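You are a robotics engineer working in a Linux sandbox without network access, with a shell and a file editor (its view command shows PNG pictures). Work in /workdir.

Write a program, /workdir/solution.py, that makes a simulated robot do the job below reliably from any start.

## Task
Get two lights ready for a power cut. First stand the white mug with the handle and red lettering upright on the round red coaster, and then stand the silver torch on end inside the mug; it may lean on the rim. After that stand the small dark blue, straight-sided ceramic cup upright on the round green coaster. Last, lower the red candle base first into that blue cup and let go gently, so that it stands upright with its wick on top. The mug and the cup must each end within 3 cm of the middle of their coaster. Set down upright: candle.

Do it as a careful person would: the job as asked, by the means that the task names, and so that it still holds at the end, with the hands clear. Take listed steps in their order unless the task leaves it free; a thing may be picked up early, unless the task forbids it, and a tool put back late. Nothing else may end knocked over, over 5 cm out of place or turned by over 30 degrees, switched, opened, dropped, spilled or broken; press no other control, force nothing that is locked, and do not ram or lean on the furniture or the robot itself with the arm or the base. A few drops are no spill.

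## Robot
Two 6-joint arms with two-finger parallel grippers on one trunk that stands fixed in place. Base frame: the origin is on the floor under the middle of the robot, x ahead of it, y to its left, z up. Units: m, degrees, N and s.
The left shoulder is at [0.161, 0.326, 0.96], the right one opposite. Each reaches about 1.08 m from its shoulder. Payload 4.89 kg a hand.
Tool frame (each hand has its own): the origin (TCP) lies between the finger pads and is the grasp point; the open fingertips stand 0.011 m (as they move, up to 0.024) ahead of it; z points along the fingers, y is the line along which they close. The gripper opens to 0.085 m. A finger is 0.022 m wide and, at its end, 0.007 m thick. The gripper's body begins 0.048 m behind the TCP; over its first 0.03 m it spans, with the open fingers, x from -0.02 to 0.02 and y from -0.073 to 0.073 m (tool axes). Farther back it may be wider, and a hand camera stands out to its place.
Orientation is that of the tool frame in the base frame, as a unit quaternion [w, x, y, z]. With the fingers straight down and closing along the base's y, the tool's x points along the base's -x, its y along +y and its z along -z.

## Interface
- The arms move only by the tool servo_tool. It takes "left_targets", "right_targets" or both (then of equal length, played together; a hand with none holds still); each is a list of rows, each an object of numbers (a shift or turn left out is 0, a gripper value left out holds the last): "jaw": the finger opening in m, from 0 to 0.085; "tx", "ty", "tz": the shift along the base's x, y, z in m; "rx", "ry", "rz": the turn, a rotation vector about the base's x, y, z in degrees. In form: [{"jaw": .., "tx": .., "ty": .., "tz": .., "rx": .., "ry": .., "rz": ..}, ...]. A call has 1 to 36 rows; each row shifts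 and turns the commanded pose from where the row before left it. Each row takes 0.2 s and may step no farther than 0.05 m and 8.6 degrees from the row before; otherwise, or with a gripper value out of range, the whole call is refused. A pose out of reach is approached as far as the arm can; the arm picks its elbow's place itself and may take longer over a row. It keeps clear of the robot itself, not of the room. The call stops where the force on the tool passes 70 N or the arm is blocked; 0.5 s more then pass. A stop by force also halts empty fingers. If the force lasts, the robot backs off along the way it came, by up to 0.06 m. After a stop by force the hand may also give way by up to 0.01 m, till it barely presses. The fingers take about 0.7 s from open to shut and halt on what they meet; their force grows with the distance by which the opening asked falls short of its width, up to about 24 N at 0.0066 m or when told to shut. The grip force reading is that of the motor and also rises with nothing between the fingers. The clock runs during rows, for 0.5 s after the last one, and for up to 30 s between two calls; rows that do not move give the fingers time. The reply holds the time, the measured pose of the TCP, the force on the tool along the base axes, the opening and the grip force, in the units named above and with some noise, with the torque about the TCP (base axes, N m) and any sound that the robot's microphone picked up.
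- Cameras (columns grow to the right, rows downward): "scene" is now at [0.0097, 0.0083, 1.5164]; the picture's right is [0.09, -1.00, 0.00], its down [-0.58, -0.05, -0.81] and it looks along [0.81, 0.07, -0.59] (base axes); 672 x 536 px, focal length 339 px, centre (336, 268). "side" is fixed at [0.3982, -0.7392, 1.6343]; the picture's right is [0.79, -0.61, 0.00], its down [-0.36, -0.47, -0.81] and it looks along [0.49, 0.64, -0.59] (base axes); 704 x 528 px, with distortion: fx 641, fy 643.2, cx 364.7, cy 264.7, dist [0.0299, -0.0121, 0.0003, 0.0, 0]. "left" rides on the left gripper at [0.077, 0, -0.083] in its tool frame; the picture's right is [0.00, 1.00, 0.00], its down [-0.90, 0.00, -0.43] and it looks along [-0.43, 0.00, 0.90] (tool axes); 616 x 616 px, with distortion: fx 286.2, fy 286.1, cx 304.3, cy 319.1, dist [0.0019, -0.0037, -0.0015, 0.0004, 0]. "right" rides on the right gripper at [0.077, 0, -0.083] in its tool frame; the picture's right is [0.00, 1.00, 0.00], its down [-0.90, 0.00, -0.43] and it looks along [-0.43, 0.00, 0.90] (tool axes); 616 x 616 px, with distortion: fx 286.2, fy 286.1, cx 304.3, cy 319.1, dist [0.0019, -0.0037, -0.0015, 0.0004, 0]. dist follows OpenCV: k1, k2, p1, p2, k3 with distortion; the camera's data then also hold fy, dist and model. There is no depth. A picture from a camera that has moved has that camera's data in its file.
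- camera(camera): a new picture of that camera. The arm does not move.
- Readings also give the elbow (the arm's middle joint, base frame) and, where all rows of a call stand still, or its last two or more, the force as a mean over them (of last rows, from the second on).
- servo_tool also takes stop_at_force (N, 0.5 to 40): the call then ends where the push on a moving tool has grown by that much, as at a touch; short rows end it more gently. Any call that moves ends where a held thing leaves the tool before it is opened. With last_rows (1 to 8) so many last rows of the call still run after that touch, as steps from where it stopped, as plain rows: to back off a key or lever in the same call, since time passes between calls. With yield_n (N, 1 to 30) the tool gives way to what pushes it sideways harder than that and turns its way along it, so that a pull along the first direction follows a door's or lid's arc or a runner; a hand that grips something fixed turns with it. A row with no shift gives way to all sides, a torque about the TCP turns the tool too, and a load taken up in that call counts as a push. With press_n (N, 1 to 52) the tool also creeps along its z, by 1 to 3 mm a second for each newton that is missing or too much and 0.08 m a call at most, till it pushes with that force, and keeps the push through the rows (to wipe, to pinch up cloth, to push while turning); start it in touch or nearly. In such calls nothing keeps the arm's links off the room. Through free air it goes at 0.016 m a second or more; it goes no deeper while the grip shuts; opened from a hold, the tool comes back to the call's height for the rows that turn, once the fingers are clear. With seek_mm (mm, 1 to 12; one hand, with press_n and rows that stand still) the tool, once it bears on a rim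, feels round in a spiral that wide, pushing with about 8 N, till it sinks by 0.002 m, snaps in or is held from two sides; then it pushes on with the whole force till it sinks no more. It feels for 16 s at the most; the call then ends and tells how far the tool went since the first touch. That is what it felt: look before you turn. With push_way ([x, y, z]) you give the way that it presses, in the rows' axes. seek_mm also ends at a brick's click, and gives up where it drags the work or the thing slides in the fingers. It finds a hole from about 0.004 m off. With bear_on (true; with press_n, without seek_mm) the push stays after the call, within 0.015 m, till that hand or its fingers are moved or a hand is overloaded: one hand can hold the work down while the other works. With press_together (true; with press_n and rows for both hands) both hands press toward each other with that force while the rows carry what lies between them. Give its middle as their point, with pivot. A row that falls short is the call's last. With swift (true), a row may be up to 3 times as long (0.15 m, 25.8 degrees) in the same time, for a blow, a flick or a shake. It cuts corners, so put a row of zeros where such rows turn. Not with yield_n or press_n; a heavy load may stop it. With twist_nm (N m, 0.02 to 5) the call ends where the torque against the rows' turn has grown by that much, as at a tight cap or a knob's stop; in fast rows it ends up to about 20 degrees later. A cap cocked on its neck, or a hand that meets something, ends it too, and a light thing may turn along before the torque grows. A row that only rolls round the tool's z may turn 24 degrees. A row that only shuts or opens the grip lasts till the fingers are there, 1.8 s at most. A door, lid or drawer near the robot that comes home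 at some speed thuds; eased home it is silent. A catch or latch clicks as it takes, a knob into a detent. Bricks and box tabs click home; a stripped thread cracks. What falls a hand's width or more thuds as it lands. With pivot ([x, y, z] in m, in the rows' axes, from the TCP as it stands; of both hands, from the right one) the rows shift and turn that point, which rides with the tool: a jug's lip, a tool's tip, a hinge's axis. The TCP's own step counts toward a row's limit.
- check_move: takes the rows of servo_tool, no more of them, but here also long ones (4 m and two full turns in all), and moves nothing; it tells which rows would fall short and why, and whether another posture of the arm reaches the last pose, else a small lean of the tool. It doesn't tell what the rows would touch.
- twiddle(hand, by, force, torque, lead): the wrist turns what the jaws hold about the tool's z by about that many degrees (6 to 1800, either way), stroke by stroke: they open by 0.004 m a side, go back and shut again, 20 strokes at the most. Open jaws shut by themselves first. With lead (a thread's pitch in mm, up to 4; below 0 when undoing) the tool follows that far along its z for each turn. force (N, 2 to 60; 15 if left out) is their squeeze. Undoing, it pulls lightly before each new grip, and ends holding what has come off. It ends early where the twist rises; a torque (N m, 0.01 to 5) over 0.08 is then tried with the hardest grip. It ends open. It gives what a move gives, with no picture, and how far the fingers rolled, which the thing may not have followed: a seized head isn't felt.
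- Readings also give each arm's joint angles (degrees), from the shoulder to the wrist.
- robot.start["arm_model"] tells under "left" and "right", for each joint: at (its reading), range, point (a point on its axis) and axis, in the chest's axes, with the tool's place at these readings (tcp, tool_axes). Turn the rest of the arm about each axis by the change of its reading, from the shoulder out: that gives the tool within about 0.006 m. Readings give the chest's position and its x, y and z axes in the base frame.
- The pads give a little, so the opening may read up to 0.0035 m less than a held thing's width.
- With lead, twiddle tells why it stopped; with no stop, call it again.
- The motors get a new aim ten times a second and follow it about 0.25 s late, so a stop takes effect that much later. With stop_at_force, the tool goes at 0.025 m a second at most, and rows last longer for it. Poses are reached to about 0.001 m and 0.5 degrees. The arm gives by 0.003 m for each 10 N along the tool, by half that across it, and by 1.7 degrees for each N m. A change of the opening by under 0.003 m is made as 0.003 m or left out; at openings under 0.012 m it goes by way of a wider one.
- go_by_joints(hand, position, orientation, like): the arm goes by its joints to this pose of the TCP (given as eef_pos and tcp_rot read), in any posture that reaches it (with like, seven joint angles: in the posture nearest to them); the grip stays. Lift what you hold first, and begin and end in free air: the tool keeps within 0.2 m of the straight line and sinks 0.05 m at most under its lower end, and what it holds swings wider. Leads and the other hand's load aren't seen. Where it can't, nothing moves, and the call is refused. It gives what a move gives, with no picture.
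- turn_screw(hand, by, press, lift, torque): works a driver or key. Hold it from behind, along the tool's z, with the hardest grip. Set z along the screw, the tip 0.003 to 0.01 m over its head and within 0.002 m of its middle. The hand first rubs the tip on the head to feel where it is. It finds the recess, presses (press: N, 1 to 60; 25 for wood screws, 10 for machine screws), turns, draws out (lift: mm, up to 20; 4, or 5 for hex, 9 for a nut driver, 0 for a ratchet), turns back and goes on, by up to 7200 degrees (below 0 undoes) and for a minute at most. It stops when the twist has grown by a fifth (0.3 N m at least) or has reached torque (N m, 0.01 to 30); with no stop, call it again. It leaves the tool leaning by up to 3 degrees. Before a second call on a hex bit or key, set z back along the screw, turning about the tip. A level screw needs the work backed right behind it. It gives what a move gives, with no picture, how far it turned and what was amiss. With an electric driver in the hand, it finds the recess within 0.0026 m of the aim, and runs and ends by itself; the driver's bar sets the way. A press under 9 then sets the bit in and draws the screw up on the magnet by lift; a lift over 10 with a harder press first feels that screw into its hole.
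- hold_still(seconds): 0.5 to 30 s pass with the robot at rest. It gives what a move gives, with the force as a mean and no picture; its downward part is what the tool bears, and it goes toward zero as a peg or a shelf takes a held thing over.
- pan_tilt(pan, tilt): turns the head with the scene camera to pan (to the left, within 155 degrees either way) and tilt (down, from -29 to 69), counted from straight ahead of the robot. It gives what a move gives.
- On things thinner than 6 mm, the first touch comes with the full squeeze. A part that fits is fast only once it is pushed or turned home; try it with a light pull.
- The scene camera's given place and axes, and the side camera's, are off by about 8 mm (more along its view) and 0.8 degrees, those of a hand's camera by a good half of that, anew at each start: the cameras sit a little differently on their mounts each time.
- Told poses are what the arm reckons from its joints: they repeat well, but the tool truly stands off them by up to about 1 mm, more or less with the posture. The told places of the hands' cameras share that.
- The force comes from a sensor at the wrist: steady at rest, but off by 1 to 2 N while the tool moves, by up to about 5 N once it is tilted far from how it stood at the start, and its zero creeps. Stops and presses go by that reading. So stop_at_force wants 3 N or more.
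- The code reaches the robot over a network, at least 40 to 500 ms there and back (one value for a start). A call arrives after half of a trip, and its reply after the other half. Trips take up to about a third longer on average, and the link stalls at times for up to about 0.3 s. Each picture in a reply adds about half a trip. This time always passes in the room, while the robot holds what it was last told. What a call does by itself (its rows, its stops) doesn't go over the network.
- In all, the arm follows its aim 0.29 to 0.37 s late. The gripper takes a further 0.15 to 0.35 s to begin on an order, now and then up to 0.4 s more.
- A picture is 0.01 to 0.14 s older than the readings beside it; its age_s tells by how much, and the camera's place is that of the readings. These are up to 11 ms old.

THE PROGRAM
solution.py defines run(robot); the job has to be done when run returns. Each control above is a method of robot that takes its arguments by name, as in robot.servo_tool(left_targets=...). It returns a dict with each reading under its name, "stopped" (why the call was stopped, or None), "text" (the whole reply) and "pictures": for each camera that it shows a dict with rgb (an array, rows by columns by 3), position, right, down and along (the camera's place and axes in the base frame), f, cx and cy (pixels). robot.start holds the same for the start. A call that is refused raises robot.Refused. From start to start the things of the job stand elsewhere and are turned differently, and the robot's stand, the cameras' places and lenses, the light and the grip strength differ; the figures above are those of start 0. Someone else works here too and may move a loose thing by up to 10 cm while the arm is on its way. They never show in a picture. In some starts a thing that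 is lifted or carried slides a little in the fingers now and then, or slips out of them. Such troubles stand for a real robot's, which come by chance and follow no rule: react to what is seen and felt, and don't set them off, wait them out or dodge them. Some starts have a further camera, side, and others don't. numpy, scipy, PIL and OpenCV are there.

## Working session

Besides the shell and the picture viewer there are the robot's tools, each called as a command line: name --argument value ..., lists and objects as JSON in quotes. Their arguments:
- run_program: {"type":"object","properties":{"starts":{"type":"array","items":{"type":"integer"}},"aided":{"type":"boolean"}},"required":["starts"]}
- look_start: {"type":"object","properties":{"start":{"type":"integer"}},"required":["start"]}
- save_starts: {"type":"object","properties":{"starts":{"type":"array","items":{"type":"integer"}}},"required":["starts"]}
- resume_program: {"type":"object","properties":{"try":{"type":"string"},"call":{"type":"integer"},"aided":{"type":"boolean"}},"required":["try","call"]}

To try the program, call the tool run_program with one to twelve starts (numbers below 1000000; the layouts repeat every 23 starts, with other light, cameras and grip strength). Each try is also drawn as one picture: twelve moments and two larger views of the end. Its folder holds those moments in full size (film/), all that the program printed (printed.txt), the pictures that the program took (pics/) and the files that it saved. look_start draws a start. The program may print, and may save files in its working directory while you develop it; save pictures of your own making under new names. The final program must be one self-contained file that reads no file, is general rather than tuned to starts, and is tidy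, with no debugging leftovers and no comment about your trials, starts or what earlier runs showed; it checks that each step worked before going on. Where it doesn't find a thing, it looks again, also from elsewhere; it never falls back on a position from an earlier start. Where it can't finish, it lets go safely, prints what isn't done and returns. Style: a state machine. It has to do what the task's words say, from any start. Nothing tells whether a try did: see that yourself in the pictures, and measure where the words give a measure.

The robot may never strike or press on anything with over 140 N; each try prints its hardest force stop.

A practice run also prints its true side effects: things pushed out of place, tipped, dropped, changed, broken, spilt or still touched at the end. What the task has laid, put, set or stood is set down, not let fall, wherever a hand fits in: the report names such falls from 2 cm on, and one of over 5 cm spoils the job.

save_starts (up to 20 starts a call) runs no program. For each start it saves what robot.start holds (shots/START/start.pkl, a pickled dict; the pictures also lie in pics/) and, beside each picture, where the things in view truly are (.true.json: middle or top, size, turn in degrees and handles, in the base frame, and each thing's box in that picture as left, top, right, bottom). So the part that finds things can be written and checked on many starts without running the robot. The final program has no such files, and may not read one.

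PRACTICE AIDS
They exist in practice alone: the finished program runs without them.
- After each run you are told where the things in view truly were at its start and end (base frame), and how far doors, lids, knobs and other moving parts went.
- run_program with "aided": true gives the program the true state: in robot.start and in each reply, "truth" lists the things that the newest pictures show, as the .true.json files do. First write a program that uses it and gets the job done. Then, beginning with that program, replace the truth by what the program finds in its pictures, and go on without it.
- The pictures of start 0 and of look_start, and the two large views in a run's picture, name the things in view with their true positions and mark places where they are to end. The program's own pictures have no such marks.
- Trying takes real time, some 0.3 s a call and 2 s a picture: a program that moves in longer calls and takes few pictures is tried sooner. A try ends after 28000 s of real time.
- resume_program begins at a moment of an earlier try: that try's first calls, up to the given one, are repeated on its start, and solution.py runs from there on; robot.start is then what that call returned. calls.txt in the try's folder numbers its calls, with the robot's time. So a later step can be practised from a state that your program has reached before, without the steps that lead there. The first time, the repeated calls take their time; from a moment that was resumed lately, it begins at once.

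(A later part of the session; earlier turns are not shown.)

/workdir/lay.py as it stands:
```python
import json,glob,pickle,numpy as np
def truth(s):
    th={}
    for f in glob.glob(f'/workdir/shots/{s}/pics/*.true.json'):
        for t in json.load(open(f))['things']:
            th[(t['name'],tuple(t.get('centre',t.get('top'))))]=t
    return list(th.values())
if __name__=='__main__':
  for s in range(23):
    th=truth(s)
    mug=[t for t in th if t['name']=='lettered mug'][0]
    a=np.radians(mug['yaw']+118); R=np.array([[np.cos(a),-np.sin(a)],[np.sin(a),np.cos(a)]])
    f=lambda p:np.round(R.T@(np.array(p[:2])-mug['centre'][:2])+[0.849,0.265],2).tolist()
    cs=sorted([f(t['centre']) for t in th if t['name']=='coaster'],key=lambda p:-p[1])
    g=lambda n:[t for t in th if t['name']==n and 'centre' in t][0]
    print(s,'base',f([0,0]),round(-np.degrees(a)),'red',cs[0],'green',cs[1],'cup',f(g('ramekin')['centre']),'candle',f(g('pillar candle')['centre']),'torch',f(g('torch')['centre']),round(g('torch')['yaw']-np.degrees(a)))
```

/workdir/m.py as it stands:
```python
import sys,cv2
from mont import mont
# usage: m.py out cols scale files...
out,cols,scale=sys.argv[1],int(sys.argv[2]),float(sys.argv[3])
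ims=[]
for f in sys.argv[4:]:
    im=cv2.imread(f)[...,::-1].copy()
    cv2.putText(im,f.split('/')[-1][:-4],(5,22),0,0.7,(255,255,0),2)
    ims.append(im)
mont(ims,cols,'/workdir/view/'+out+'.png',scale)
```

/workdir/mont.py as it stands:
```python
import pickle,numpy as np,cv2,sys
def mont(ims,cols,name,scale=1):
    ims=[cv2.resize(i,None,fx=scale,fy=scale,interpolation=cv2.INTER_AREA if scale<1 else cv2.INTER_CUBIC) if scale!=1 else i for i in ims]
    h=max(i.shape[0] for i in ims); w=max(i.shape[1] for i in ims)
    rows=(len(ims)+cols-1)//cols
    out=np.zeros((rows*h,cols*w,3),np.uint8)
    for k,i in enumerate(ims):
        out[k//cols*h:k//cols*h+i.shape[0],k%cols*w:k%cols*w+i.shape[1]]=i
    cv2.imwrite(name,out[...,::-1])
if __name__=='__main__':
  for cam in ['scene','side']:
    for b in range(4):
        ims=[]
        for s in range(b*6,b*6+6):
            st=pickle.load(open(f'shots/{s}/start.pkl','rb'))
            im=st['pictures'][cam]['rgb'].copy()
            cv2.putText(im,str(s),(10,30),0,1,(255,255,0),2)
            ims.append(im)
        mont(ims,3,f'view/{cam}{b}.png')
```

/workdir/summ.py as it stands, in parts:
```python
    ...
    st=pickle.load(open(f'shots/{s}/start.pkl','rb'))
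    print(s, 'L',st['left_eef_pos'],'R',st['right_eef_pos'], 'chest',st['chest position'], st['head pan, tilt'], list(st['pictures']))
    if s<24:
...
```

View /workdir/view/a.png

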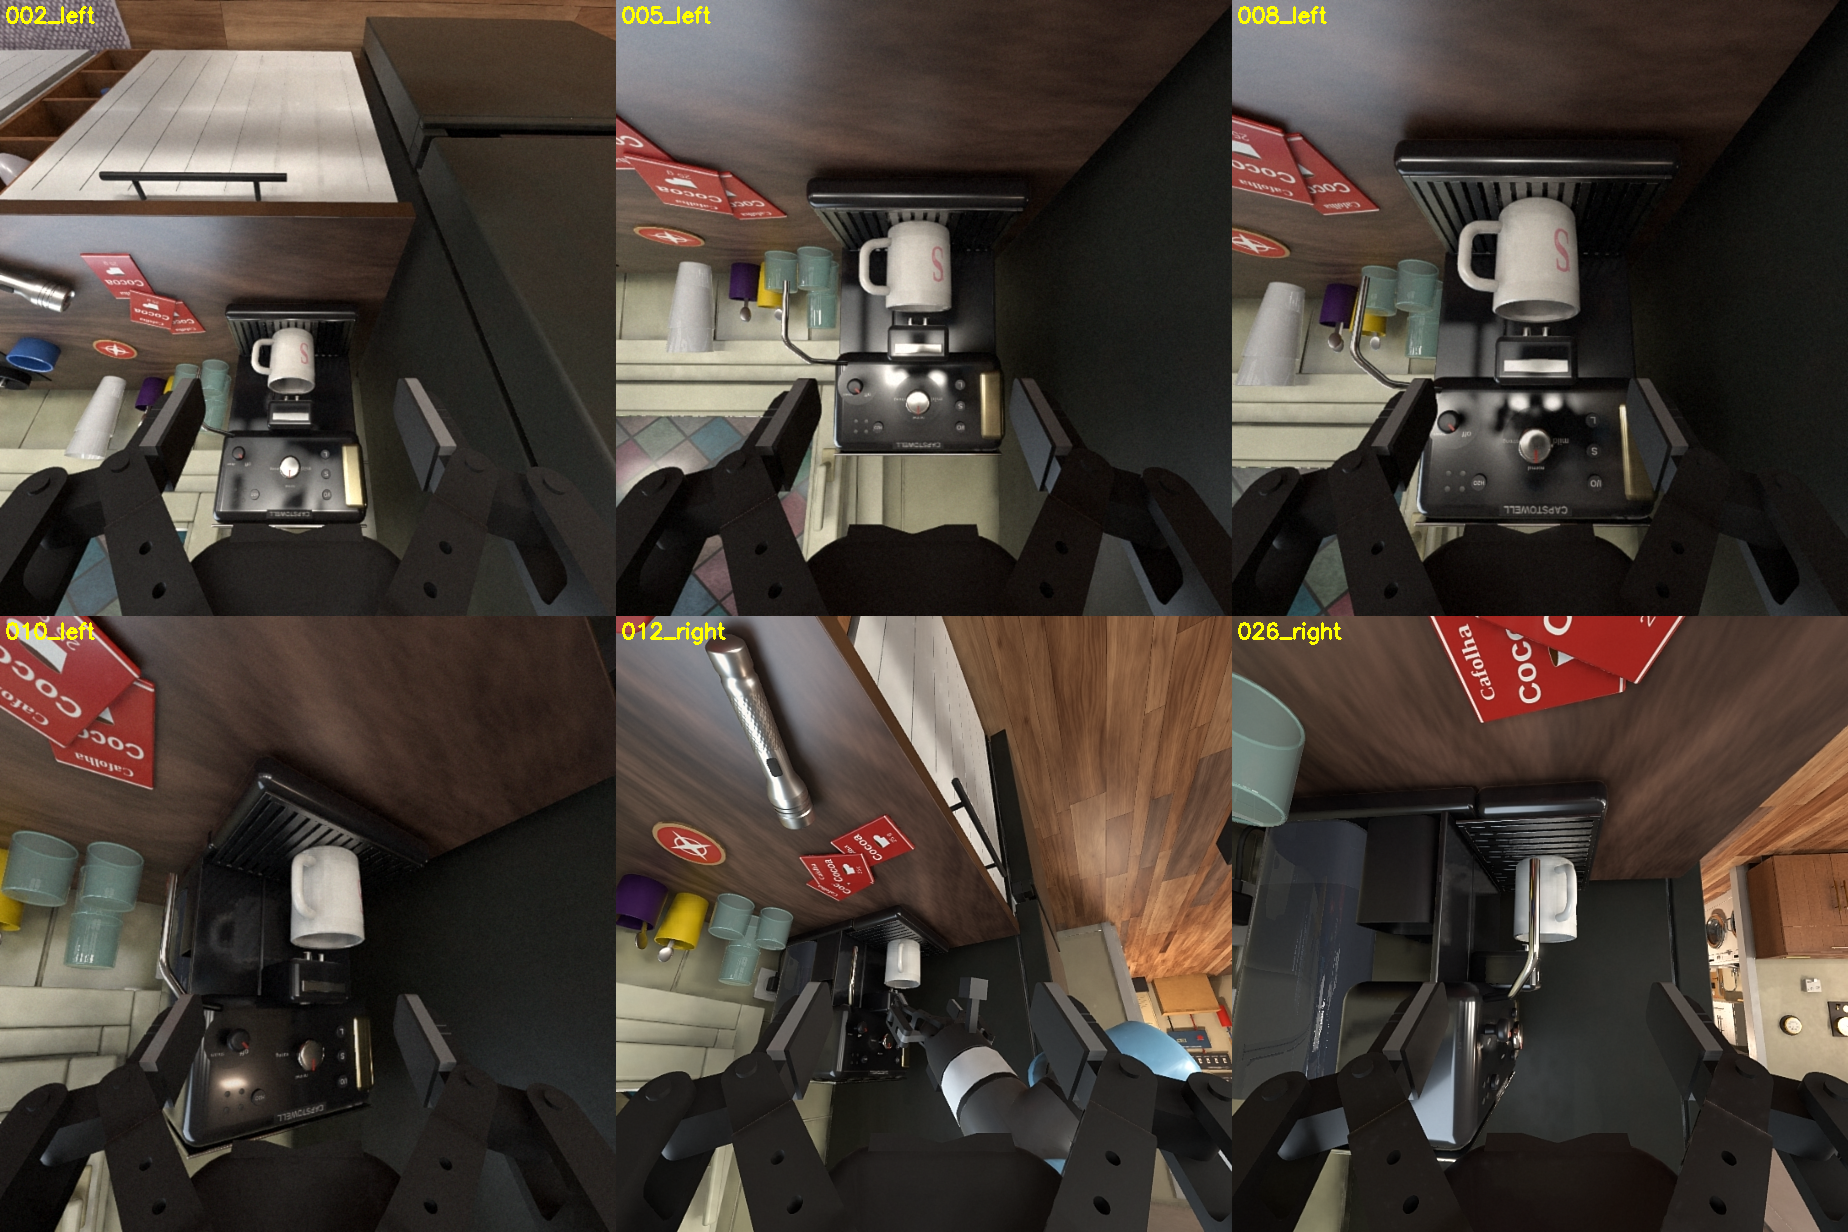

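View /workdir/view/b.png

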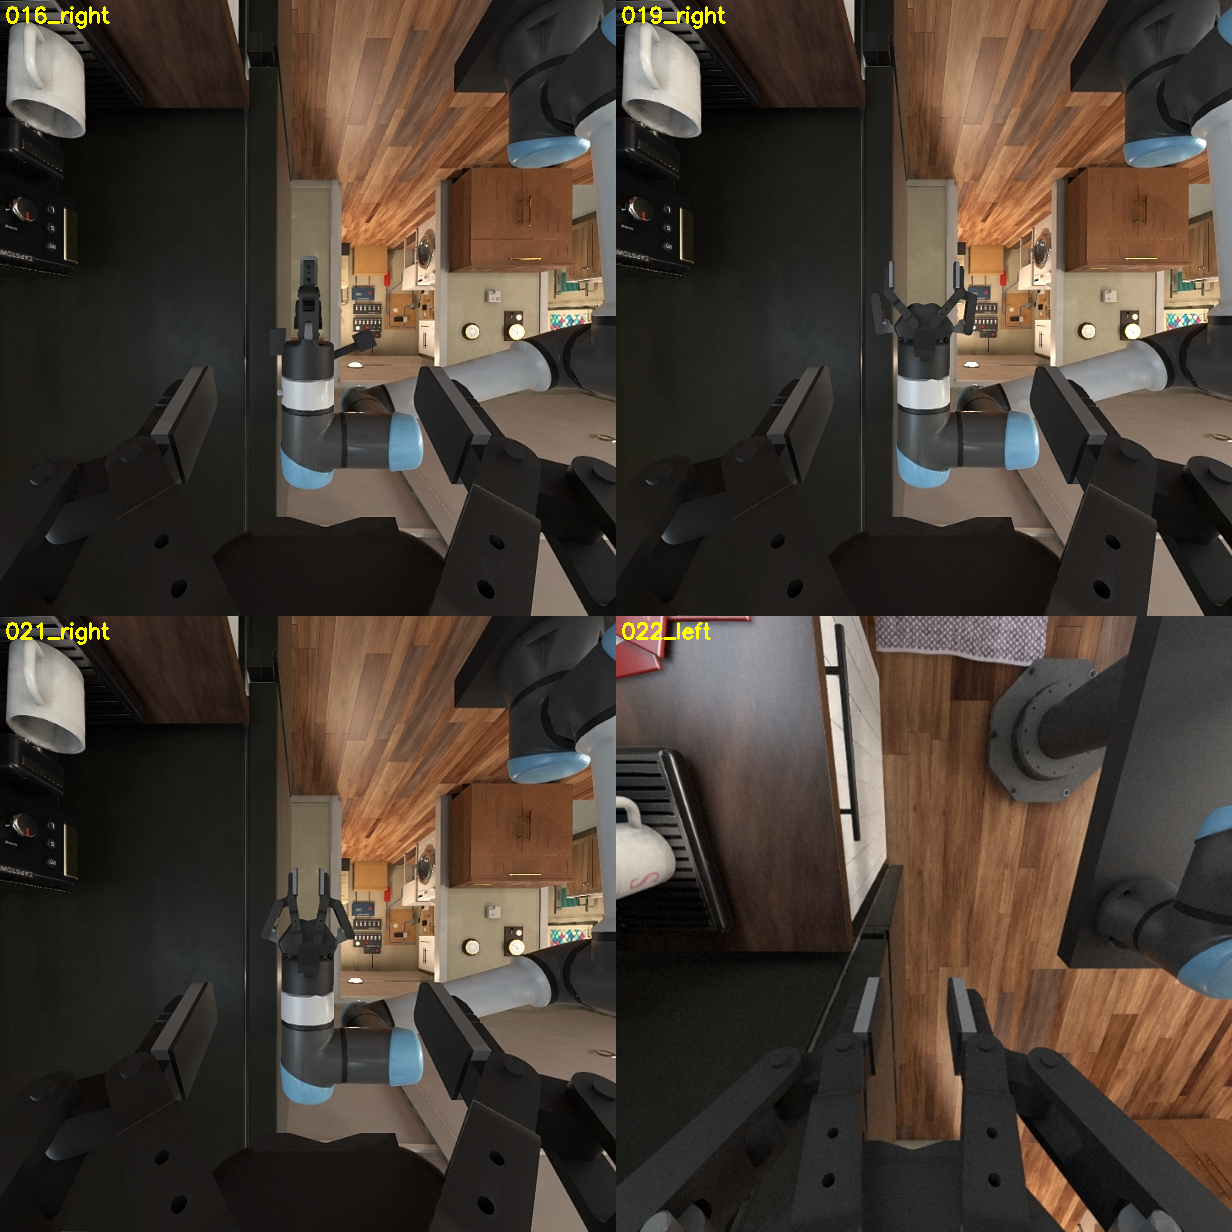

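```bash
cd /workdir; cat > cam.py <<'E'
import json,cv2,numpy as np
def load(path):
    d=json.load(open(path+'.json')); d['rgb']=cv2.imread(path+'.png')[...,::-1].copy(); return d
def KD(d): return np.array([[d['f'],0,d['cx']],[0,d.get('fy',d['f']),d['cy']],[0,0,1.]]), np.array(d.get('dist',np.zeros(5)),float)
def Rm(d): return np.array([d['right'],d['down'],d['along']],float)
def proj(d,P):
    K,D=KD(d); c=(np.atleast_2d(P)-d['position'])@Rm(d).T
    return cv2.projectPoints(c.astype(float),np.zeros(3),np.zeros(3),K,D)[0][:,0]
def ray(d,uv):
    K,D=KD(d); n=cv2.undistortPoints(np.array(uv,float).reshape(-1,1,2),K,D)[:,0]
    v=np.c_[n,np.ones(len(n))]@Rm(d); return v/np.linalg.norm(v,axis=1,keepdims=True)
def onplane(d,uv,ax,val):
    v=ray(d,uv); p=np.array(d['position']); return p+v*((val-p[ax])/v[:,ax])[:,None]
def tri(obs):
    A=np.zeros((3,3));b=np.zeros(3)
    for d,uv in obs:
        v=ray(d,uv)[0]; M=np.eye(3)-np.outer(v,v); A+=M; b+=M@d['position']
    return np.linalg.solve(A,b)
def crop(d,x0,y0,w,h,k,gamma=0.6,step=20):
    im=cv2.resize(d['rgb'][y0:y0+h,x0:x0+w],None,fx=k,fy=k,interpolation=cv2.INTER_CUBIC)
    im=(255*(im/255.)**gamma).astype(np.uint8)
    for x in range((x0//step+1)*step,x0+w,step):
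        X=int((x-x0+.5)*k); cv2.line(im,(X,0),(X,8),(255,255,0),1); cv2.putText(im,str(x),(X-12,20),0,0.4,(255,255,0),1)
    for y in range((y0//step+1)*step,y0+h,step):
        Y=int((y-y0+.5)*k); cv2.line(im,(0,Y),(8,Y),(255,255,0),1); cv2.putText(im,str(y),(10,Y+4),0,0.4,(255,255,0),1)
    return im
E
python - <<'E'
from cam import *; from mont import mont
P='runs/003_start0/pics/'
a,b,c,d=[load(P+n) for n in ['008_left','010_left','026_right','016_right']]
mont([crop(a,100,180,280,230,3),crop(b,140,200,280,230,3),crop(c,220,220,168,138,5,step=10),crop(d,240,240,168,138,5,step=10)],2,'view/a.png')
E
```

```text
(no output)
```

View /workdir/view/a.png

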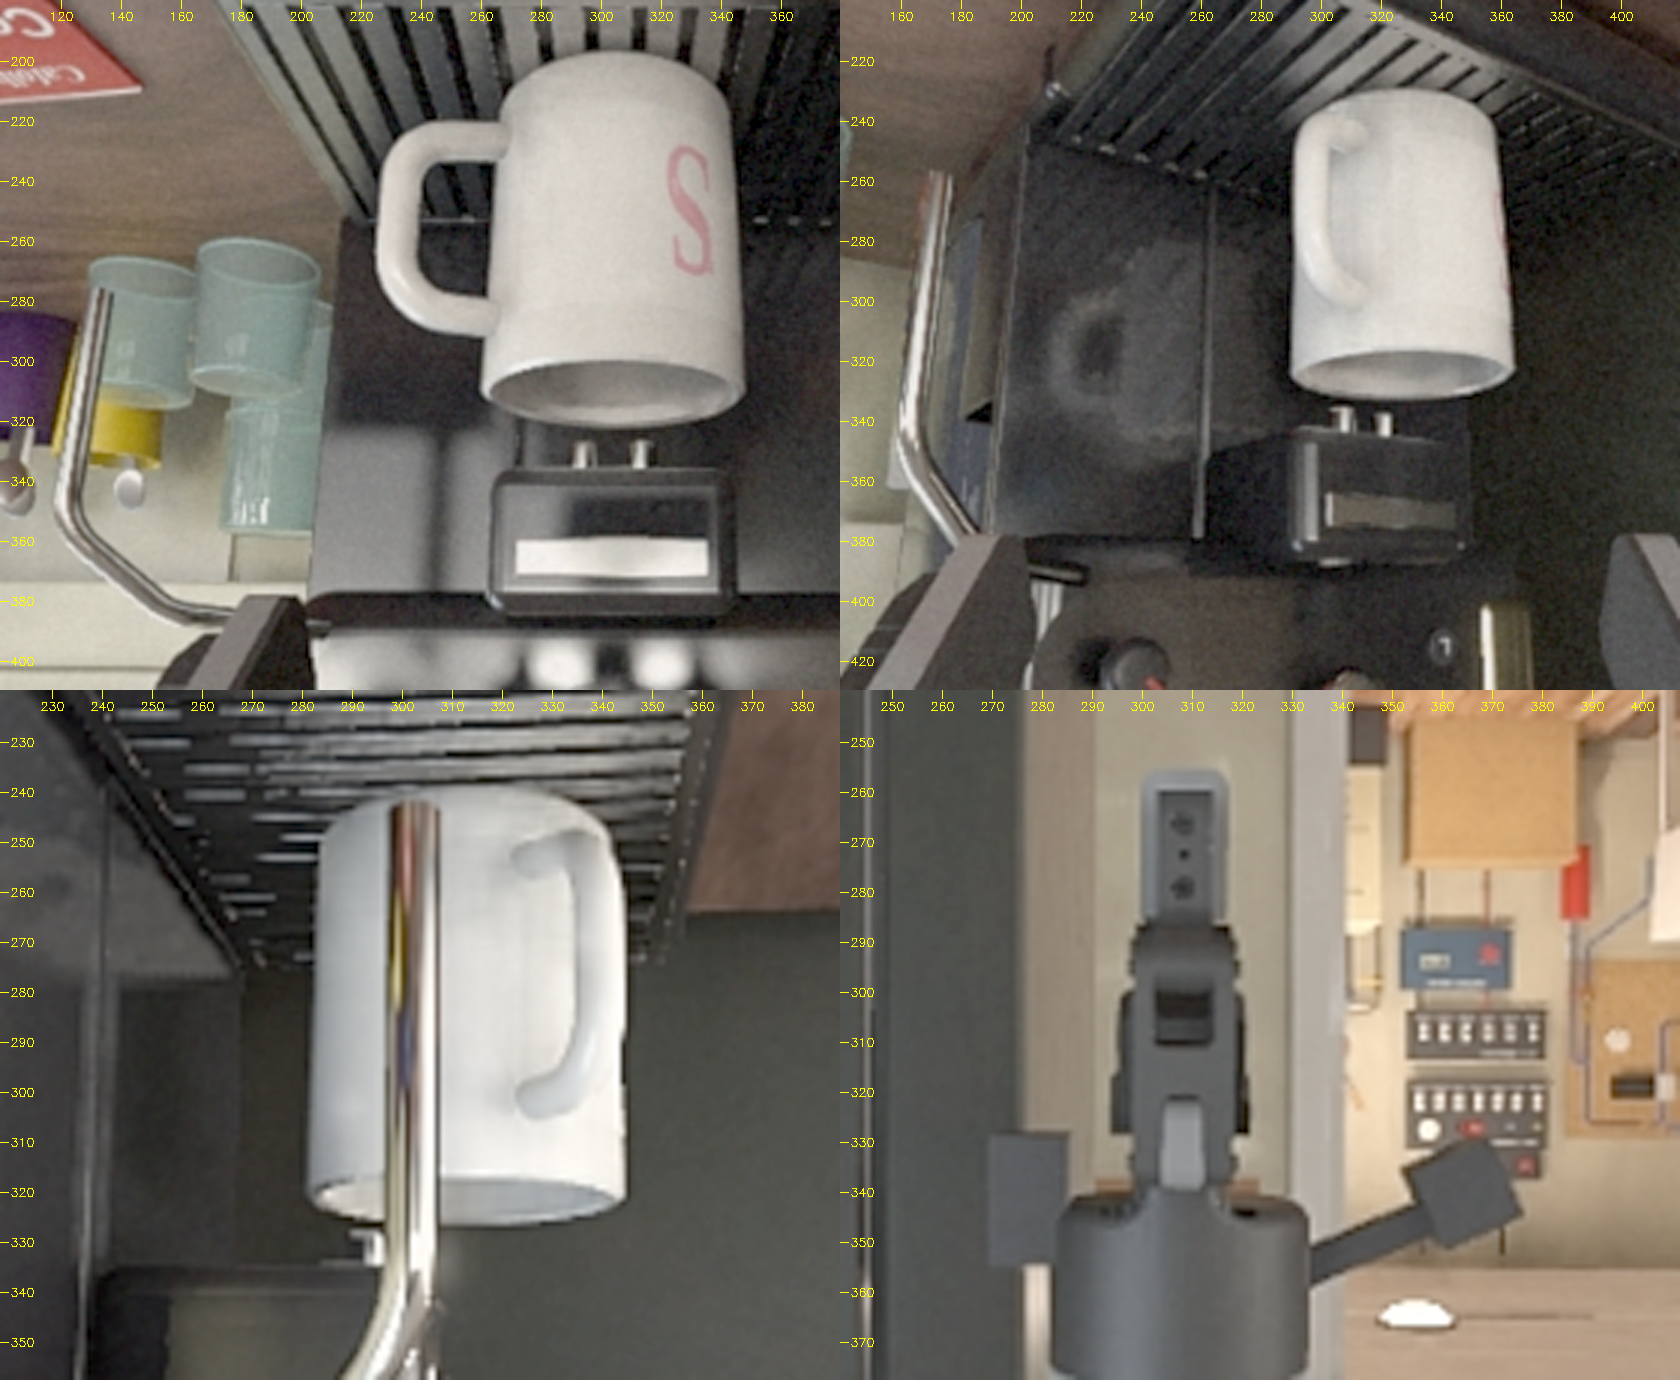

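```bash
cd /workdir; python - <<'E'
from cam import *
np.set_printoptions(precision=3,suppress=True)
P='runs/003_start0/pics/'
a,b,c,d,e,f=[load(P+n) for n in ['008_left','010_left','026_right','016_right','019_right','002_left']]
print('nozzle R',tri([(a,(294,326)),(b,(307,335)),(c,(294,328))]))
print('nozzle L',tri([(a,(313,326)),(b,(321,338))]))
print('spout front low R',tri([(a,(265,337)),(b,(293,343))]))
print('spout front low L',tri([(a,(343,337)),(b,(347,346))]))
print('spout front top R',tri([(a,(266,383)),(b,(293,385))]))
print('wand tip',tri([(a,(134,276)),(b,(173,257)),(c,(302,242))]))
print('wand bend',tri([(a,(122,350)),(b,(163,345)),(c,(302,335))]))
print('handle outer low/hi',tri([(a,(232,237)),(b,(297,247)),(c,(338,255))]),tri([(a,(233,272)),(b,(298,283)),(c,(336,290))]))
print('handle root',tri([(a,(266,227)),(b,(310,243)),(c,(324,254))]),tri([(a,(264,285)),(b,(308,297)),(c,(326,301))]))
print('tray front corners',onplane(a,[(165,150),(447,150)],2,0.94))
print('tray back',onplane(a,[(213,252)],2,0.949))
print('fridge/counter line',onplane(a,[(470,180),(603,2)],2,0.91), onplane(f,[(412,215),(385,300)],2,0.91))
print('counter edge',onplane(f,[(0,215),(400,217)],2,0.91))
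print('head front',onplane(a,[(205,380),(190,522),(430,522)],0,0.908))
print('rim',onplane(a,[(260,311),(348,311),(304,299),(304,322)],2,1.047))
# gripper
print('side',onplane(d,[(308,255.5),(300,280),(317,280),(298,290),(319,290),(294,320),(321,320),(283,345),(333,345),(269,328),(269,354),(352,336),(368,329),(376,344),(360,351),(283,378),(333,378),(283,410),(283,470),(310,488),(422,440),(400,412),(400,470)],1,0.2992)-[0.4995,0.2992,1.2506])
print('front',onplane(e,[(268,263),(348,263),(255,295),(361,295),(262,330),(355,330),(283,345),(333,345),(300,350),(320,350)],1,0.3006)-[0.5,0.3,1.2493])
s=load(P+'000_side'); sc=load(P+'000_scene')
print('wall base',onplane(s,[(600,345),(700,400)],2,0.91))
print('white cups base',onplane(s,[(544,308)],2,0.91),'top',tri([(s,(562,212)),(sc,(431,166))]))
print('purple',onplane(s,[(496,277)],2,0.91),'yellow',onplane(s,[(464,260)],2,0.91),'glass',onplane(s,[(418,263),(383,249)],2,0.91),'glass top',tri([(s,(420,176)),(sc,(343,181))]))
print('sink corner',onplane(s,[(632,373),(435,527)],2,0.91),onplane(sc,[(510,300)],2,0.91))
E
```

```text
nozzle R [0.877 0.267 1.061]
nozzle L [0.883 0.288 1.063]
spout front low R [0.872 0.242 1.075]
spout front low L [0.87  0.315 1.074]
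spout front top R [0.875 0.244 1.117]
wand tip [0.853 0.119 1.018]
wand bend [0.852 0.12  1.088]
handle outer low/hi [0.825 0.215 0.992] [0.826 0.219 1.027]
handle root [0.839 0.242 0.976] [0.838 0.241 1.033]
tray front corners [[0.794 0.169 0.94 ]
 [0.794 0.391 0.94 ]]
tray back [[0.947 0.16  0.949]]
fridge/counter line [[0.862 0.452 0.91 ]
 [0.72  0.449 0.91 ]] [[0.623 0.44  0.91 ]
 [0.802 0.447 0.91 ]]
counter edge [[ 0.624 -0.101  0.91 ]
 [ 0.626  0.426  0.91 ]]
head front [[0.908 0.177 1.113]
 [0.908 0.174 1.242]
 [0.908 0.395 1.241]]
rim [[0.881 0.235 1.047]
 [0.88  0.323 1.047]
 [0.842 0.279 1.047]
 [0.927 0.279 1.047]]
side [[-0.005  0.    -0.022]
 [ 0.006  0.     0.013]
 [-0.018  0.     0.013]
 [ 0.009  0.     0.027]
 [-0.021  0.     0.027]
 [ 0.014  0.     0.07 ]
 [-0.024  0.     0.07 ]
 [ 0.03   0.     0.106]
 [-0.041  0.     0.106]
 [ 0.05   0.     0.082]
 [ 0.05   0.     0.119]
 [-0.068  0.     0.093]
 [-0.091  0.     0.083]
 [-0.103  0.     0.104]
 [-0.08   0.     0.114]
 [ 0.03   0.     0.153]
 [-0.041  0.     0.153]
 [ 0.03   0.     0.199]
 [ 0.029  0.     0.285]
 [-0.009  0.     0.311]
 [-0.169  0.     0.241]
 [-0.137  0.     0.201]
 [-0.138  0.     0.284]]
front [[ 0.051  0.001 -0.009]
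 [-0.063  0.001 -0.01 ]
 [ 0.07   0.001  0.036]
 [-0.082  0.001  0.036]
 [ 0.06   0.001  0.086]
 [-0.073  0.001  0.086]
 [ 0.03   0.001  0.107]
 [-0.042  0.001  0.107]
 [ 0.005  0.001  0.115]
 [-0.023  0.001  0.114]]
wall base [[ 1.176 -0.357  0.91 ]
 [ 1.194 -0.519  0.91 ]]
white cups base [[ 1.178 -0.24   0.91 ]] top [ 1.195 -0.224  1.104]
purple [[ 1.178 -0.127  0.91 ]] yellow [[ 1.169 -0.051  0.91 ]] glass [[ 1.092 -0.004  0.91 ]
 [ 1.068  0.074  0.91 ]] glass top [1.163 0.08  1.051]
sink corner [[ 1.162 -0.426  0.91 ]
 [ 0.742 -0.433  0.91 ]] [[ 0.739 -0.4    0.91 ]]
```

```bash
cd /workdir
python - <<'E'
from cam import *; from mont import mont
ims=[]
for s,c in [(0,'left'),(0,'right'),(1,'right'),(3,'left'),(6,'left'),(7,'left'),(11,'right'),(16,'left'),(17,'left'),(25,'right'),(31,'left'),(38,'right')]:
    d=load(f'shots/{s}/pics/000_{c}'); ims.append(crop(d,70,340,480,276,1,gamma=0.7,step=50))
mont(ims,3,'view/a.png')
E
```

```text
(no output)
```

View /workdir/view/a.png

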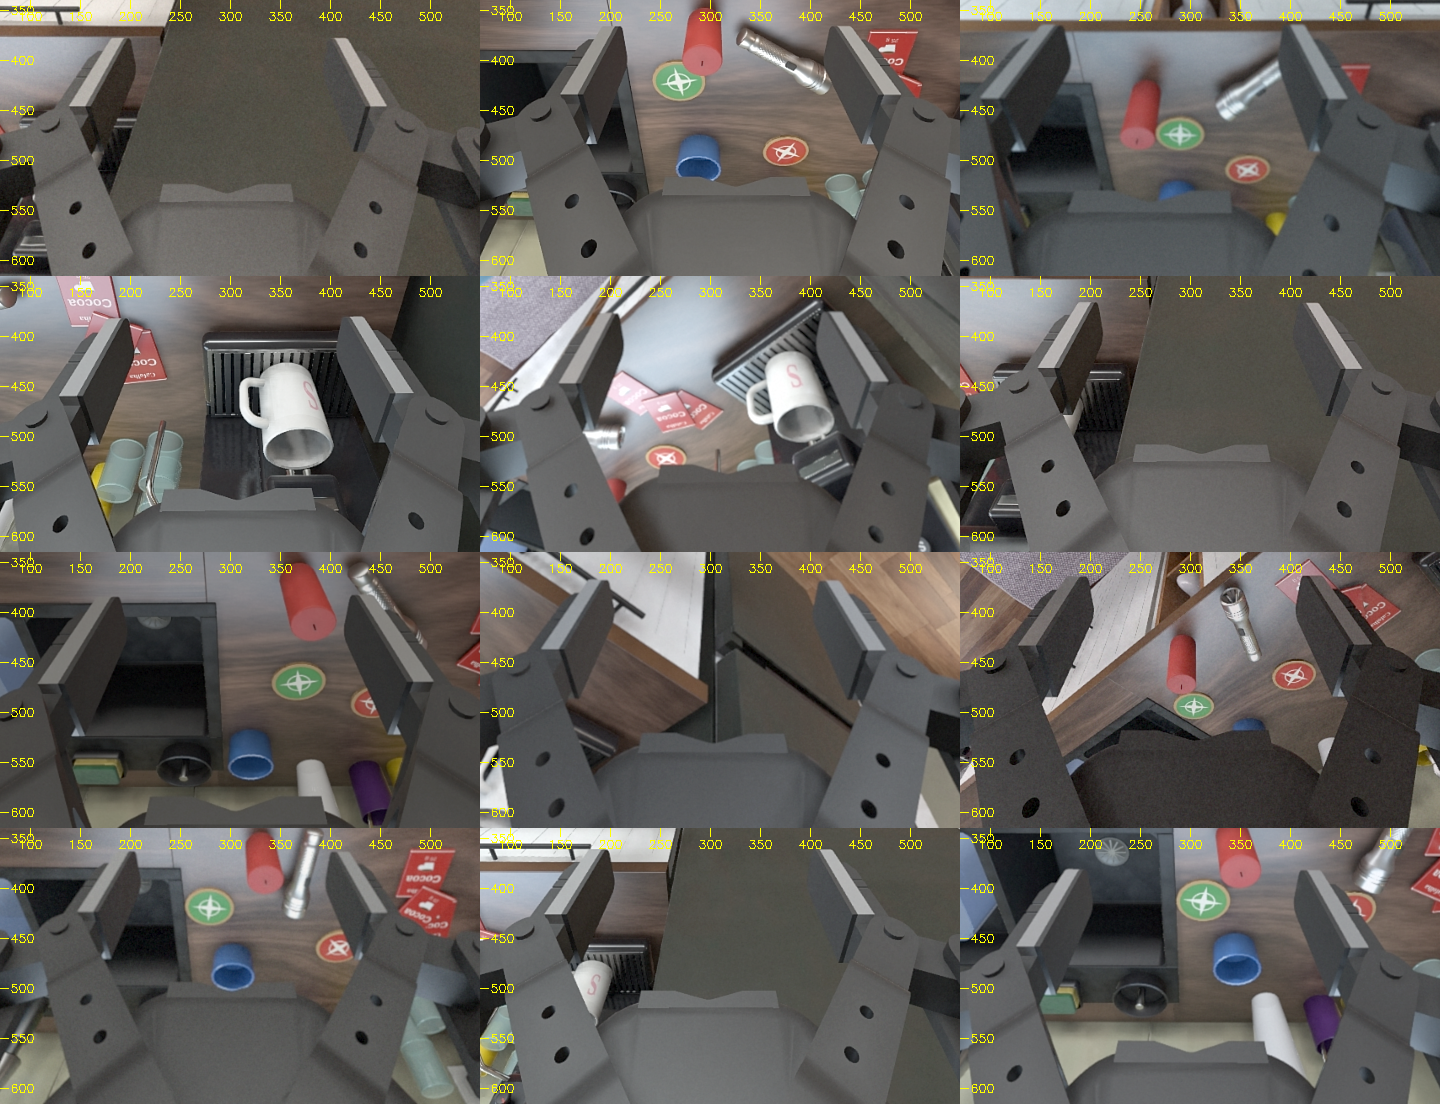

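```bash
cd /workdir; mkdir -p parts; cat > parts/p1_geometry.py <<'E'
"""Get two lights ready: mug on the red coaster, torch in the mug, cup on the green coaster, candle in the cup.

A state machine (class Job) takes the first step that does not hold yet, looks, plans a grasp and a
set-down for either arm, carries it out under force guards and looks again to see that it worked.
Lengths are metres, angles radians; a pose is a 4 x 4 matrix in the base frame.
"""
import itertools
from dataclasses import dataclass, replace

import cv2
import numpy as np
from scipy import ndimage
from scipy.optimize import least_squares
from scipy.sparse.csgraph import dijkstra
from scipy.spatial.transform import Rotation

X, Y, UP = np.eye(3)
DEG = np.pi / 180


# ---------------------------------------------------------------- geometry

def norm(v):
    return np.linalg.norm(v, axis=-1)


def unit(v):
    return v / np.maximum(norm(v), 1e-12)[..., None]


def dot(a, b):
    return (a * b).sum(-1)


def level(angle):
    """Level unit vectors with these headings."""
    return np.stack([np.cos(angle), np.sin(angle), np.zeros_like(angle, dtype=float)], -1)


def heading(v):
    return np.arctan2(v[..., 1], v[..., 0])


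def wrap(angle):
    return (angle + np.pi) % (2 * np.pi) - np.pi


def make_pose(place, x, z):
    """Poses from their origins and their x and z axes."""
    place, x, z = np.broadcast_arrays(place, x, z)
    pose = np.zeros(place.shape[:-1] + (4, 4))
    pose[..., :3, :] = np.stack([x, np.cross(z, x), z, place], -1)
    pose[..., 3, 3] = 1
    return pose


def tool_pose(place, toward, tilt, flip=1):
    """Fingers tilted from straight down toward a heading; flip 1 has the camera below, -1 on top."""
    way, tilt = level(np.asarray(toward)), np.asarray(tilt)[..., None]
    x = -(way * np.cos(tilt) + UP * np.sin(tilt)) * np.asarray(flip)[..., None]
    return make_pose(place, x, way * np.sin(tilt) - UP * np.cos(tilt))


def origin(pose):
    return pose[..., :3, 3]


def shifted(pose, by):
    pose = pose.copy()
    pose[..., :3, 3] += by
    return pose


def apply(pose, points):
    """Points (n, 3), given in the frame of each pose, in the base frame."""
    return points @ np.swapaxes(pose[..., :3, :3], -1, -2) + pose[..., None, :3, 3]


def turn_between(a, b):
    """The rotation vector, in base axes, that turns pose a to pose b."""
    return Rotation.from_matrix(b[..., :3, :3] @ np.swapaxes(a[..., :3, :3], -1, -2)).as_rotvec()


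def twisted(step):
    """The small pose change made of a shift step[:3] and a rotation vector step[3:]."""
    pose = np.eye(4)
    pose[:3, :3], pose[:3, 3] = Rotation.from_rotvec(step[3:]).as_matrix(), step[:3]
    return pose


def line_between(a, b, spacing=0.008):
    """Poses on the straight way from a to b, both included."""
    shift, turn = origin(b) - origin(a), turn_between(a, b)
    share = np.linspace(0, 1, int(max(norm(shift), 0.2 * norm(turn)) / spacing) + 2)[:, None]
    poses = np.tile(a, (len(share), 1, 1))
    poses[:, :3, :3] = Rotation.from_rotvec(share * turn).as_matrix() @ a[:3, :3]
    return shifted(poses, share * shift)


def grid(*axes):
    """All combinations of the given values, one array for each."""
    return [a.ravel() for a in np.meshgrid(*axes, indexing="ij")]


# ---------------------------------------------------------------- solids

@dataclass
class Box:
    pose: np.ndarray
    half: np.ndarray

    def distance(self, points):
        out = np.abs((points - origin(self.pose)) @ self.pose[:3, :3]) - self.half
        return norm(np.maximum(out, 0)) + np.minimum(out.max(-1), 0)


@dataclass
class Rod:
    """A solid cylinder between two points."""
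    start: np.ndarray
    end: np.ndarray
    radius: float

    def distance(self, points):
        axis, rel = unit(self.end - self.start), points - (self.start + self.end) / 2
        along = rel @ axis
        side = np.sqrt(np.maximum(dot(rel, rel) - along ** 2, 0)) - self.radius
        cap = np.abs(along) - norm(self.end - self.start) / 2
        return np.hypot(np.maximum(side, 0), np.maximum(cap, 0)) + np.minimum(np.maximum(side, cap), 0)


def gap_to(solids, balls):
    """The least distance from any of the solids to each set of balls (..., n, 4: centre and radius)."""
    gap = np.full(balls.shape[:-2], np.inf)
    for solid in solids:
        gap = np.minimum(gap, (solid.distance(balls[..., :3]) - balls[..., 3]).min(-1))
    return gap


def place_balls(pose, balls):
    centres = apply(pose, balls[:, :3])
    return np.concatenate([centres, np.broadcast_to(balls[:, 3:], centres.shape[:-1] + (1,))], -1)


# ---------------------------------------------------------------- the arms

OPEN = 0.085


def fingertip(jaw):
    """How far the fingertips stand ahead of the TCP at this opening."""
    return 0.024 - 0.013 * (jaw / OPEN) ** 2


def hand_balls(jaw):
    """Balls in the tool frame that cover the fingers, the gripper's body and what is mounted on it."""
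    tip, half = fingertip(jaw), jaw / 2
    balls = [(0.081, 0, -0.0985, 0.022), (0.052, 0, -0.115, 0.012), (-0.044, 0, -0.092, 0.019),
             (-0.044, 0, -0.11, 0.019), (0, 0, -0.082, 0.028), (0, 0, -0.125, 0.042)]
    for s in (-1, 1):
        balls += [(x, s * (half + 0.004), tip - back, 0.006) for x in (-0.006, 0.006) for back in (0.006, 0.017)]
        balls += [(0, s * (half + 0.008), tip - 0.031, 0.012), (0, s * (half + 0.014), tip - 0.047, 0.016),
                  (0, s * (half / 2 + 0.008), tip / 2 - 0.066, 0.02), (0, s * (0.05 + half / 5), tip - 0.074, 0.016),
                  (0, s * 0.045, -0.085, 0.022)]
    return np.array(balls)


class Arm:
    """Kinematics of one six-joint arm, in its elbow-up posture, for many poses at once."""

    def __init__(self, name, start):
        model = start["arm_model"][name]
        point, across = np.array(model["point"]), np.array(model["axis"][1])
        self.name = name
        self.base = point[0] + start["chest position"]
        self.side = -np.sign(self.base[1])
        self.upper, self.fore = (norm(np.cross(point[i + 1] - point[i], across)) for i in (2, 3))
        self.offset = abs((point[5] - point[0]) @ across)
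        self.shoulder = abs((point[1] - point[0]) @ across)
        self.wrist, self.hand = norm(point[6] - point[5]), 0.242
        self.low, self.high = np.delete(model["range"], 2, 0).T * DEG + [[4 * DEG], [-4 * DEG]]
        self.low[2], self.low[4], self.high[4] = 10 * DEG, 15 * DEG, 165 * DEG

    def _axes(self, q):
        """The arm's outward and inward directions and those of its two wrist links."""
        out = level(self.side * q[..., 0])
        inward = self.side * np.cross(UP, out)
        pitch = (q[..., 1] + q[..., 2] - q[..., 3])[..., None]
        link = out * np.cos(pitch) - UP * np.sin(pitch)
        down = -UP * np.cos(pitch) - out * np.sin(pitch)
        return out, inward, link, down * np.sin(q[..., 4:5]) + inward * np.cos(q[..., 4:5])

    def _joints(self, q):
        out, inward, link, z = self._axes(q)
        a, b = q[..., 1:2], q[..., 1:2] + q[..., 2:3]
        elbow = self.base + self.upper * (out * np.sin(a) + UP * np.cos(a))
        wrist1 = elbow + self.fore * (out * np.sin(b) + UP * np.cos(b))
        wrist2 = wrist1 + self.offset * inward
        return elbow, wrist1, wrist2, wrist2 + self.wrist * link, inward, link, z

    def pose(self, q):
        *_, wrist3, _, link, z = self._joints(q)
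        roll = self.side * q[..., 5:6]
        return make_pose(wrist3 + self.hand * z, -link * np.cos(roll) - np.cross(z, link) * np.sin(roll), z)

    def solve(self, pose):
        """Joint angles for these tool poses; NaN where a pose is out of reach."""
        x, z = pose[..., :3, 0], pose[..., :3, 2]
        wrist3 = origin(pose) - self.hand * z - self.base
        with np.errstate(invalid="ignore", divide="ignore"):
            yaw = heading(wrist3) - self.side * np.arcsin(self.offset / norm(wrist3[..., :2]))
            out = level(yaw)
            q5 = np.arccos(np.clip(self.side * dot(z, np.cross(UP, out)), -1, 1))
            pitch = np.arctan2(-dot(z, out), -z[..., 2])
            link = out * np.cos(pitch)[..., None] - UP * np.sin(pitch)[..., None]
            wrist1 = wrist3 - self.wrist * link
            r, h = dot(wrist1, out), wrist1[..., 2]
            q3 = np.arccos((r * r + h * h - self.upper ** 2 - self.fore ** 2) / (2 * self.upper * self.fore))
            q2 = np.arctan2(r, h) - np.arctan2(self.fore * np.sin(q3), self.upper + self.fore * np.cos(q3))
            q6 = self.side * np.arctan2(-dot(x, np.cross(z, link)), -dot(x, link))
            q = np.stack([self.side * wrap(yaw), q2, q3, q2 + q3 - pitch, q5, q6], -1)
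            return np.where(((q >= self.low) & (q <= self.high)).all(-1, keepdims=True), q, np.nan)

    def links(self, q):
        """Start, end and radius of each link behind the gripper, from the shoulder out."""
        elbow, wrist1, wrist2, wrist3, inward, link, z = self._joints(q)
        aside = self.shoulder * inward
        return [(self.base + aside, elbow + aside, 0.066), (elbow + aside, elbow, 0.066), (elbow, wrist1, 0.047),
                (wrist1 - 0.015 * inward, wrist2, 0.047), (wrist2 - 0.025 * link, wrist3, 0.045),
                (wrist3 - 0.03 * z, wrist3 + 0.09 * z, 0.043)]

    def link_balls(self, q):
        balls = []
        for (start, end, radius), count in zip(self.links(q), (7, 3, 10, 5, 4, 4)):
            balls += [np.concatenate([start + share * (end - start), np.full(end.shape[:-1] + (1,), radius)], -1)
                      for share in np.linspace(0, 1, count)]
        return np.stack(balls, -2)

    def own_gap(self, q, balls):
        """The least distance of balls at the hand from the arm's own upper arm and forearm."""
        gap = np.inf
        for start, end, radius in self.links(q)[:3]:
            run, rel = (end - start)[..., None, :], balls[..., :3] - start[..., None, :]
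            share = np.clip(dot(rel, run) / dot(run, run), 0, 1)
            gap = np.minimum(gap, (norm(rel - share[..., None] * run) - balls[..., 3]).min(-1) - radius)
        return gap

    def strain(self, q):
        """A cost that grows as the arm nears its full stretch, a straight wrist or a joint's end."""
        near = np.maximum(0, 1 - np.minimum(q - self.low, self.high - q) / (25 * DEG))
        return (near ** 2).sum(-1)
E
cat > t_kin.py <<'E'
exec(open('parts/p1_geometry.py').read())
import pickle
np.set_printoptions(precision=4,suppress=True)
e=[]
for s in range(40):
    st=pickle.load(open(f'shots/{s}/start.pkl','rb'))
    for h in ['left','right']:
        a=Arm(h,st); q=np.delete(st['arm_model'][h]['at'],2)*DEG
        T=a.pose(q); w,x,y,z=st[h+'_tcp_rot']; R=Rotation.from_quat([x,y,z,w]).as_matrix()
        e.append([norm(origin(T)-st[h+'_eef_pos']),np.abs(T[:3,:3]-R).max(),np.abs(a.solve(T)-q).max()])
print(np.max(e,0),a.upper,a.fore,a.offset,a.shoulder,a.wrist)
st=pickle.load(open(f'shots/0/start.pkl','rb'))
for h,p,az,t in [('left',[0.72,0.15,1.13],35,50),('right',[0.5,0,1.35],90,65),('left',[0.5,0.3,1.25],90,0)]:
    print(Arm(h,st).solve(tool_pose(np.array(p),az*DEG,t*DEG))/DEG)
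E
python t_kin.py
```

```text
[0.0418 0.0013 0.    ] 0.42491581302769565 0.3919602721831446 0.13394601 0.137996 0.14140526864300357
[ 24.2816  18.5952  94.0243 143.9513 131.1901  47.2498]
[  8.4309  -8.2369  93.9634 103.1808  26.2965 -70.6734]
[ -1.8302 -10.8641  83.8607  72.9967  90.      88.1698]
```

```bash
cd /workdir; python - <<'E'
p='parts/p1_geometry.py'; s=open(p).read()
s=s.replace("self.wrist, self.hand = norm(point[6] - point[5]), 0.242","""self.wrist = abs((point[6] - point[5]) @ model["axis"][5])
        self.hand = abs((model["tcp"] - point[5]) @ model["axis"][6])""")
open(p,'w').write(s)
E
python t_kin.py
cat > explore.py <<'E'

import pickle
def pose_of(r,h):
    w,x,y,z=r[h+'_tcp_rot']; T=np.eye(4); T[:3,:3]=Rotation.from_quat([x,y,z,w]).as_matrix(); T[:3,3]=r[h+'_eef_pos']; return T
class Ex:
    def __init__(s,robot): s.robot=robot; s.r=robot.start; s.log=[]
    def go(s,h,T,jaw=None,step=0.04,**kw):
        T0=pose_of(s.r,h)
        d=origin(T)-origin(T0); v=turn_between(T0,T)/DEG
        n=int(max(norm(d)/step,norm(v)/8))+1
        row=dict(zip(['tx','ty','tz','rx','ry','rz'],[float(k)/n for k in [*d,*v]]))
        if jaw is not None: row['jaw']=jaw
        s.r=s.robot.servo_tool(**{h+'_targets':[row]*n},**kw); s.show(h)
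    def show(s,h):
        r=s.r; print(r['time_s'],r['stopped'],r[h+'_eef_pos'],'F',r[h+'_wrist_force'],'M',r[h+'_wrist_torque'],'gap',r[h+'_finger_gap'],r[h+'_grip_force'],[ (k,r[k]) for k in r if 'sound' in k or 'hear' in k])
    def jaw(s,h,j):
        s.r=s.robot.servo_tool(**{h+'_targets':[dict(jaw=j)]}); s.show(h)
    def pic(s,c):
        r=s.robot.camera(camera=c); s.log.append((c,r,{k:v for k,v in s.r.items() if k!='pictures'})); return r
    def truth(s,name,c='scene'):
        for t in s.r.get('truth',[]):
            if t['name']==name and 'centre' in t: print('   ',name,t['centre'],t['yaw'],t['tilt'],t['foot_top_z'])
E
cat > e2.py <<'E'
def run(robot):
    x=Ex(robot); P=lambda p,a,t,f=1: tool_pose(np.array(p),a*DEG,t*DEG,f)
    for pan,tilt in [(0,0),(70,20),(140,25),(-140,25),(-70,20),(0,35)]:
        x.r=robot.pan_tilt(pan=pan,tilt=tilt); x.pic('scene')
    h='right'
    x.go(h,P([0.74,-0.2,1.1],0,-10)); x.pic(h)
    x.go(h,P([0.70,-0.15,1.08],-35,20)); x.pic(h)
    x.go(h,P([0.90,-0.3,1.08],0,25)); x.pic(h)
    x.go(h,P([0.93,-0.3,1.03],0,45)); x.pic(h)
    x.go(h,P([0.85,-0.45,1.2],-10,50)); x.pic(h)
    x.go(h,P([0.75,-0.3,1.25],-40,50)); x.pic(h)
    x.go(h,P([0.62,-0.3,1.1],0,25)); x.pic(h)
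    x.go(h,P([0.75,-0.1,1.25],50,15)); x.pic(h)
    x.go(h,P([0.7,-0.2,1.25],0,0)); x.pic(h)
    x.go(h,P([0.7,-0.1,1.25],-60,15)); x.pic(h)
    pickle.dump(x.log,open('log.pkl','wb'))
E
cat parts/p1_geometry.py explore.py e2.py > solution.py
```

```text
[0.0006 0.0013 0.    ] 0.42491581302769565 0.3919602721831446 0.13394601 0.137996 0.09995368000000003
[ 24.2846  22.0599  85.8093 139.1987 131.1917  47.2532]
[  8.4226  -2.7904  87.2554 101.9032  26.294  -70.6913]
[-1.8302 -5.4539 79.3111 73.8572 90.     88.1698]
```

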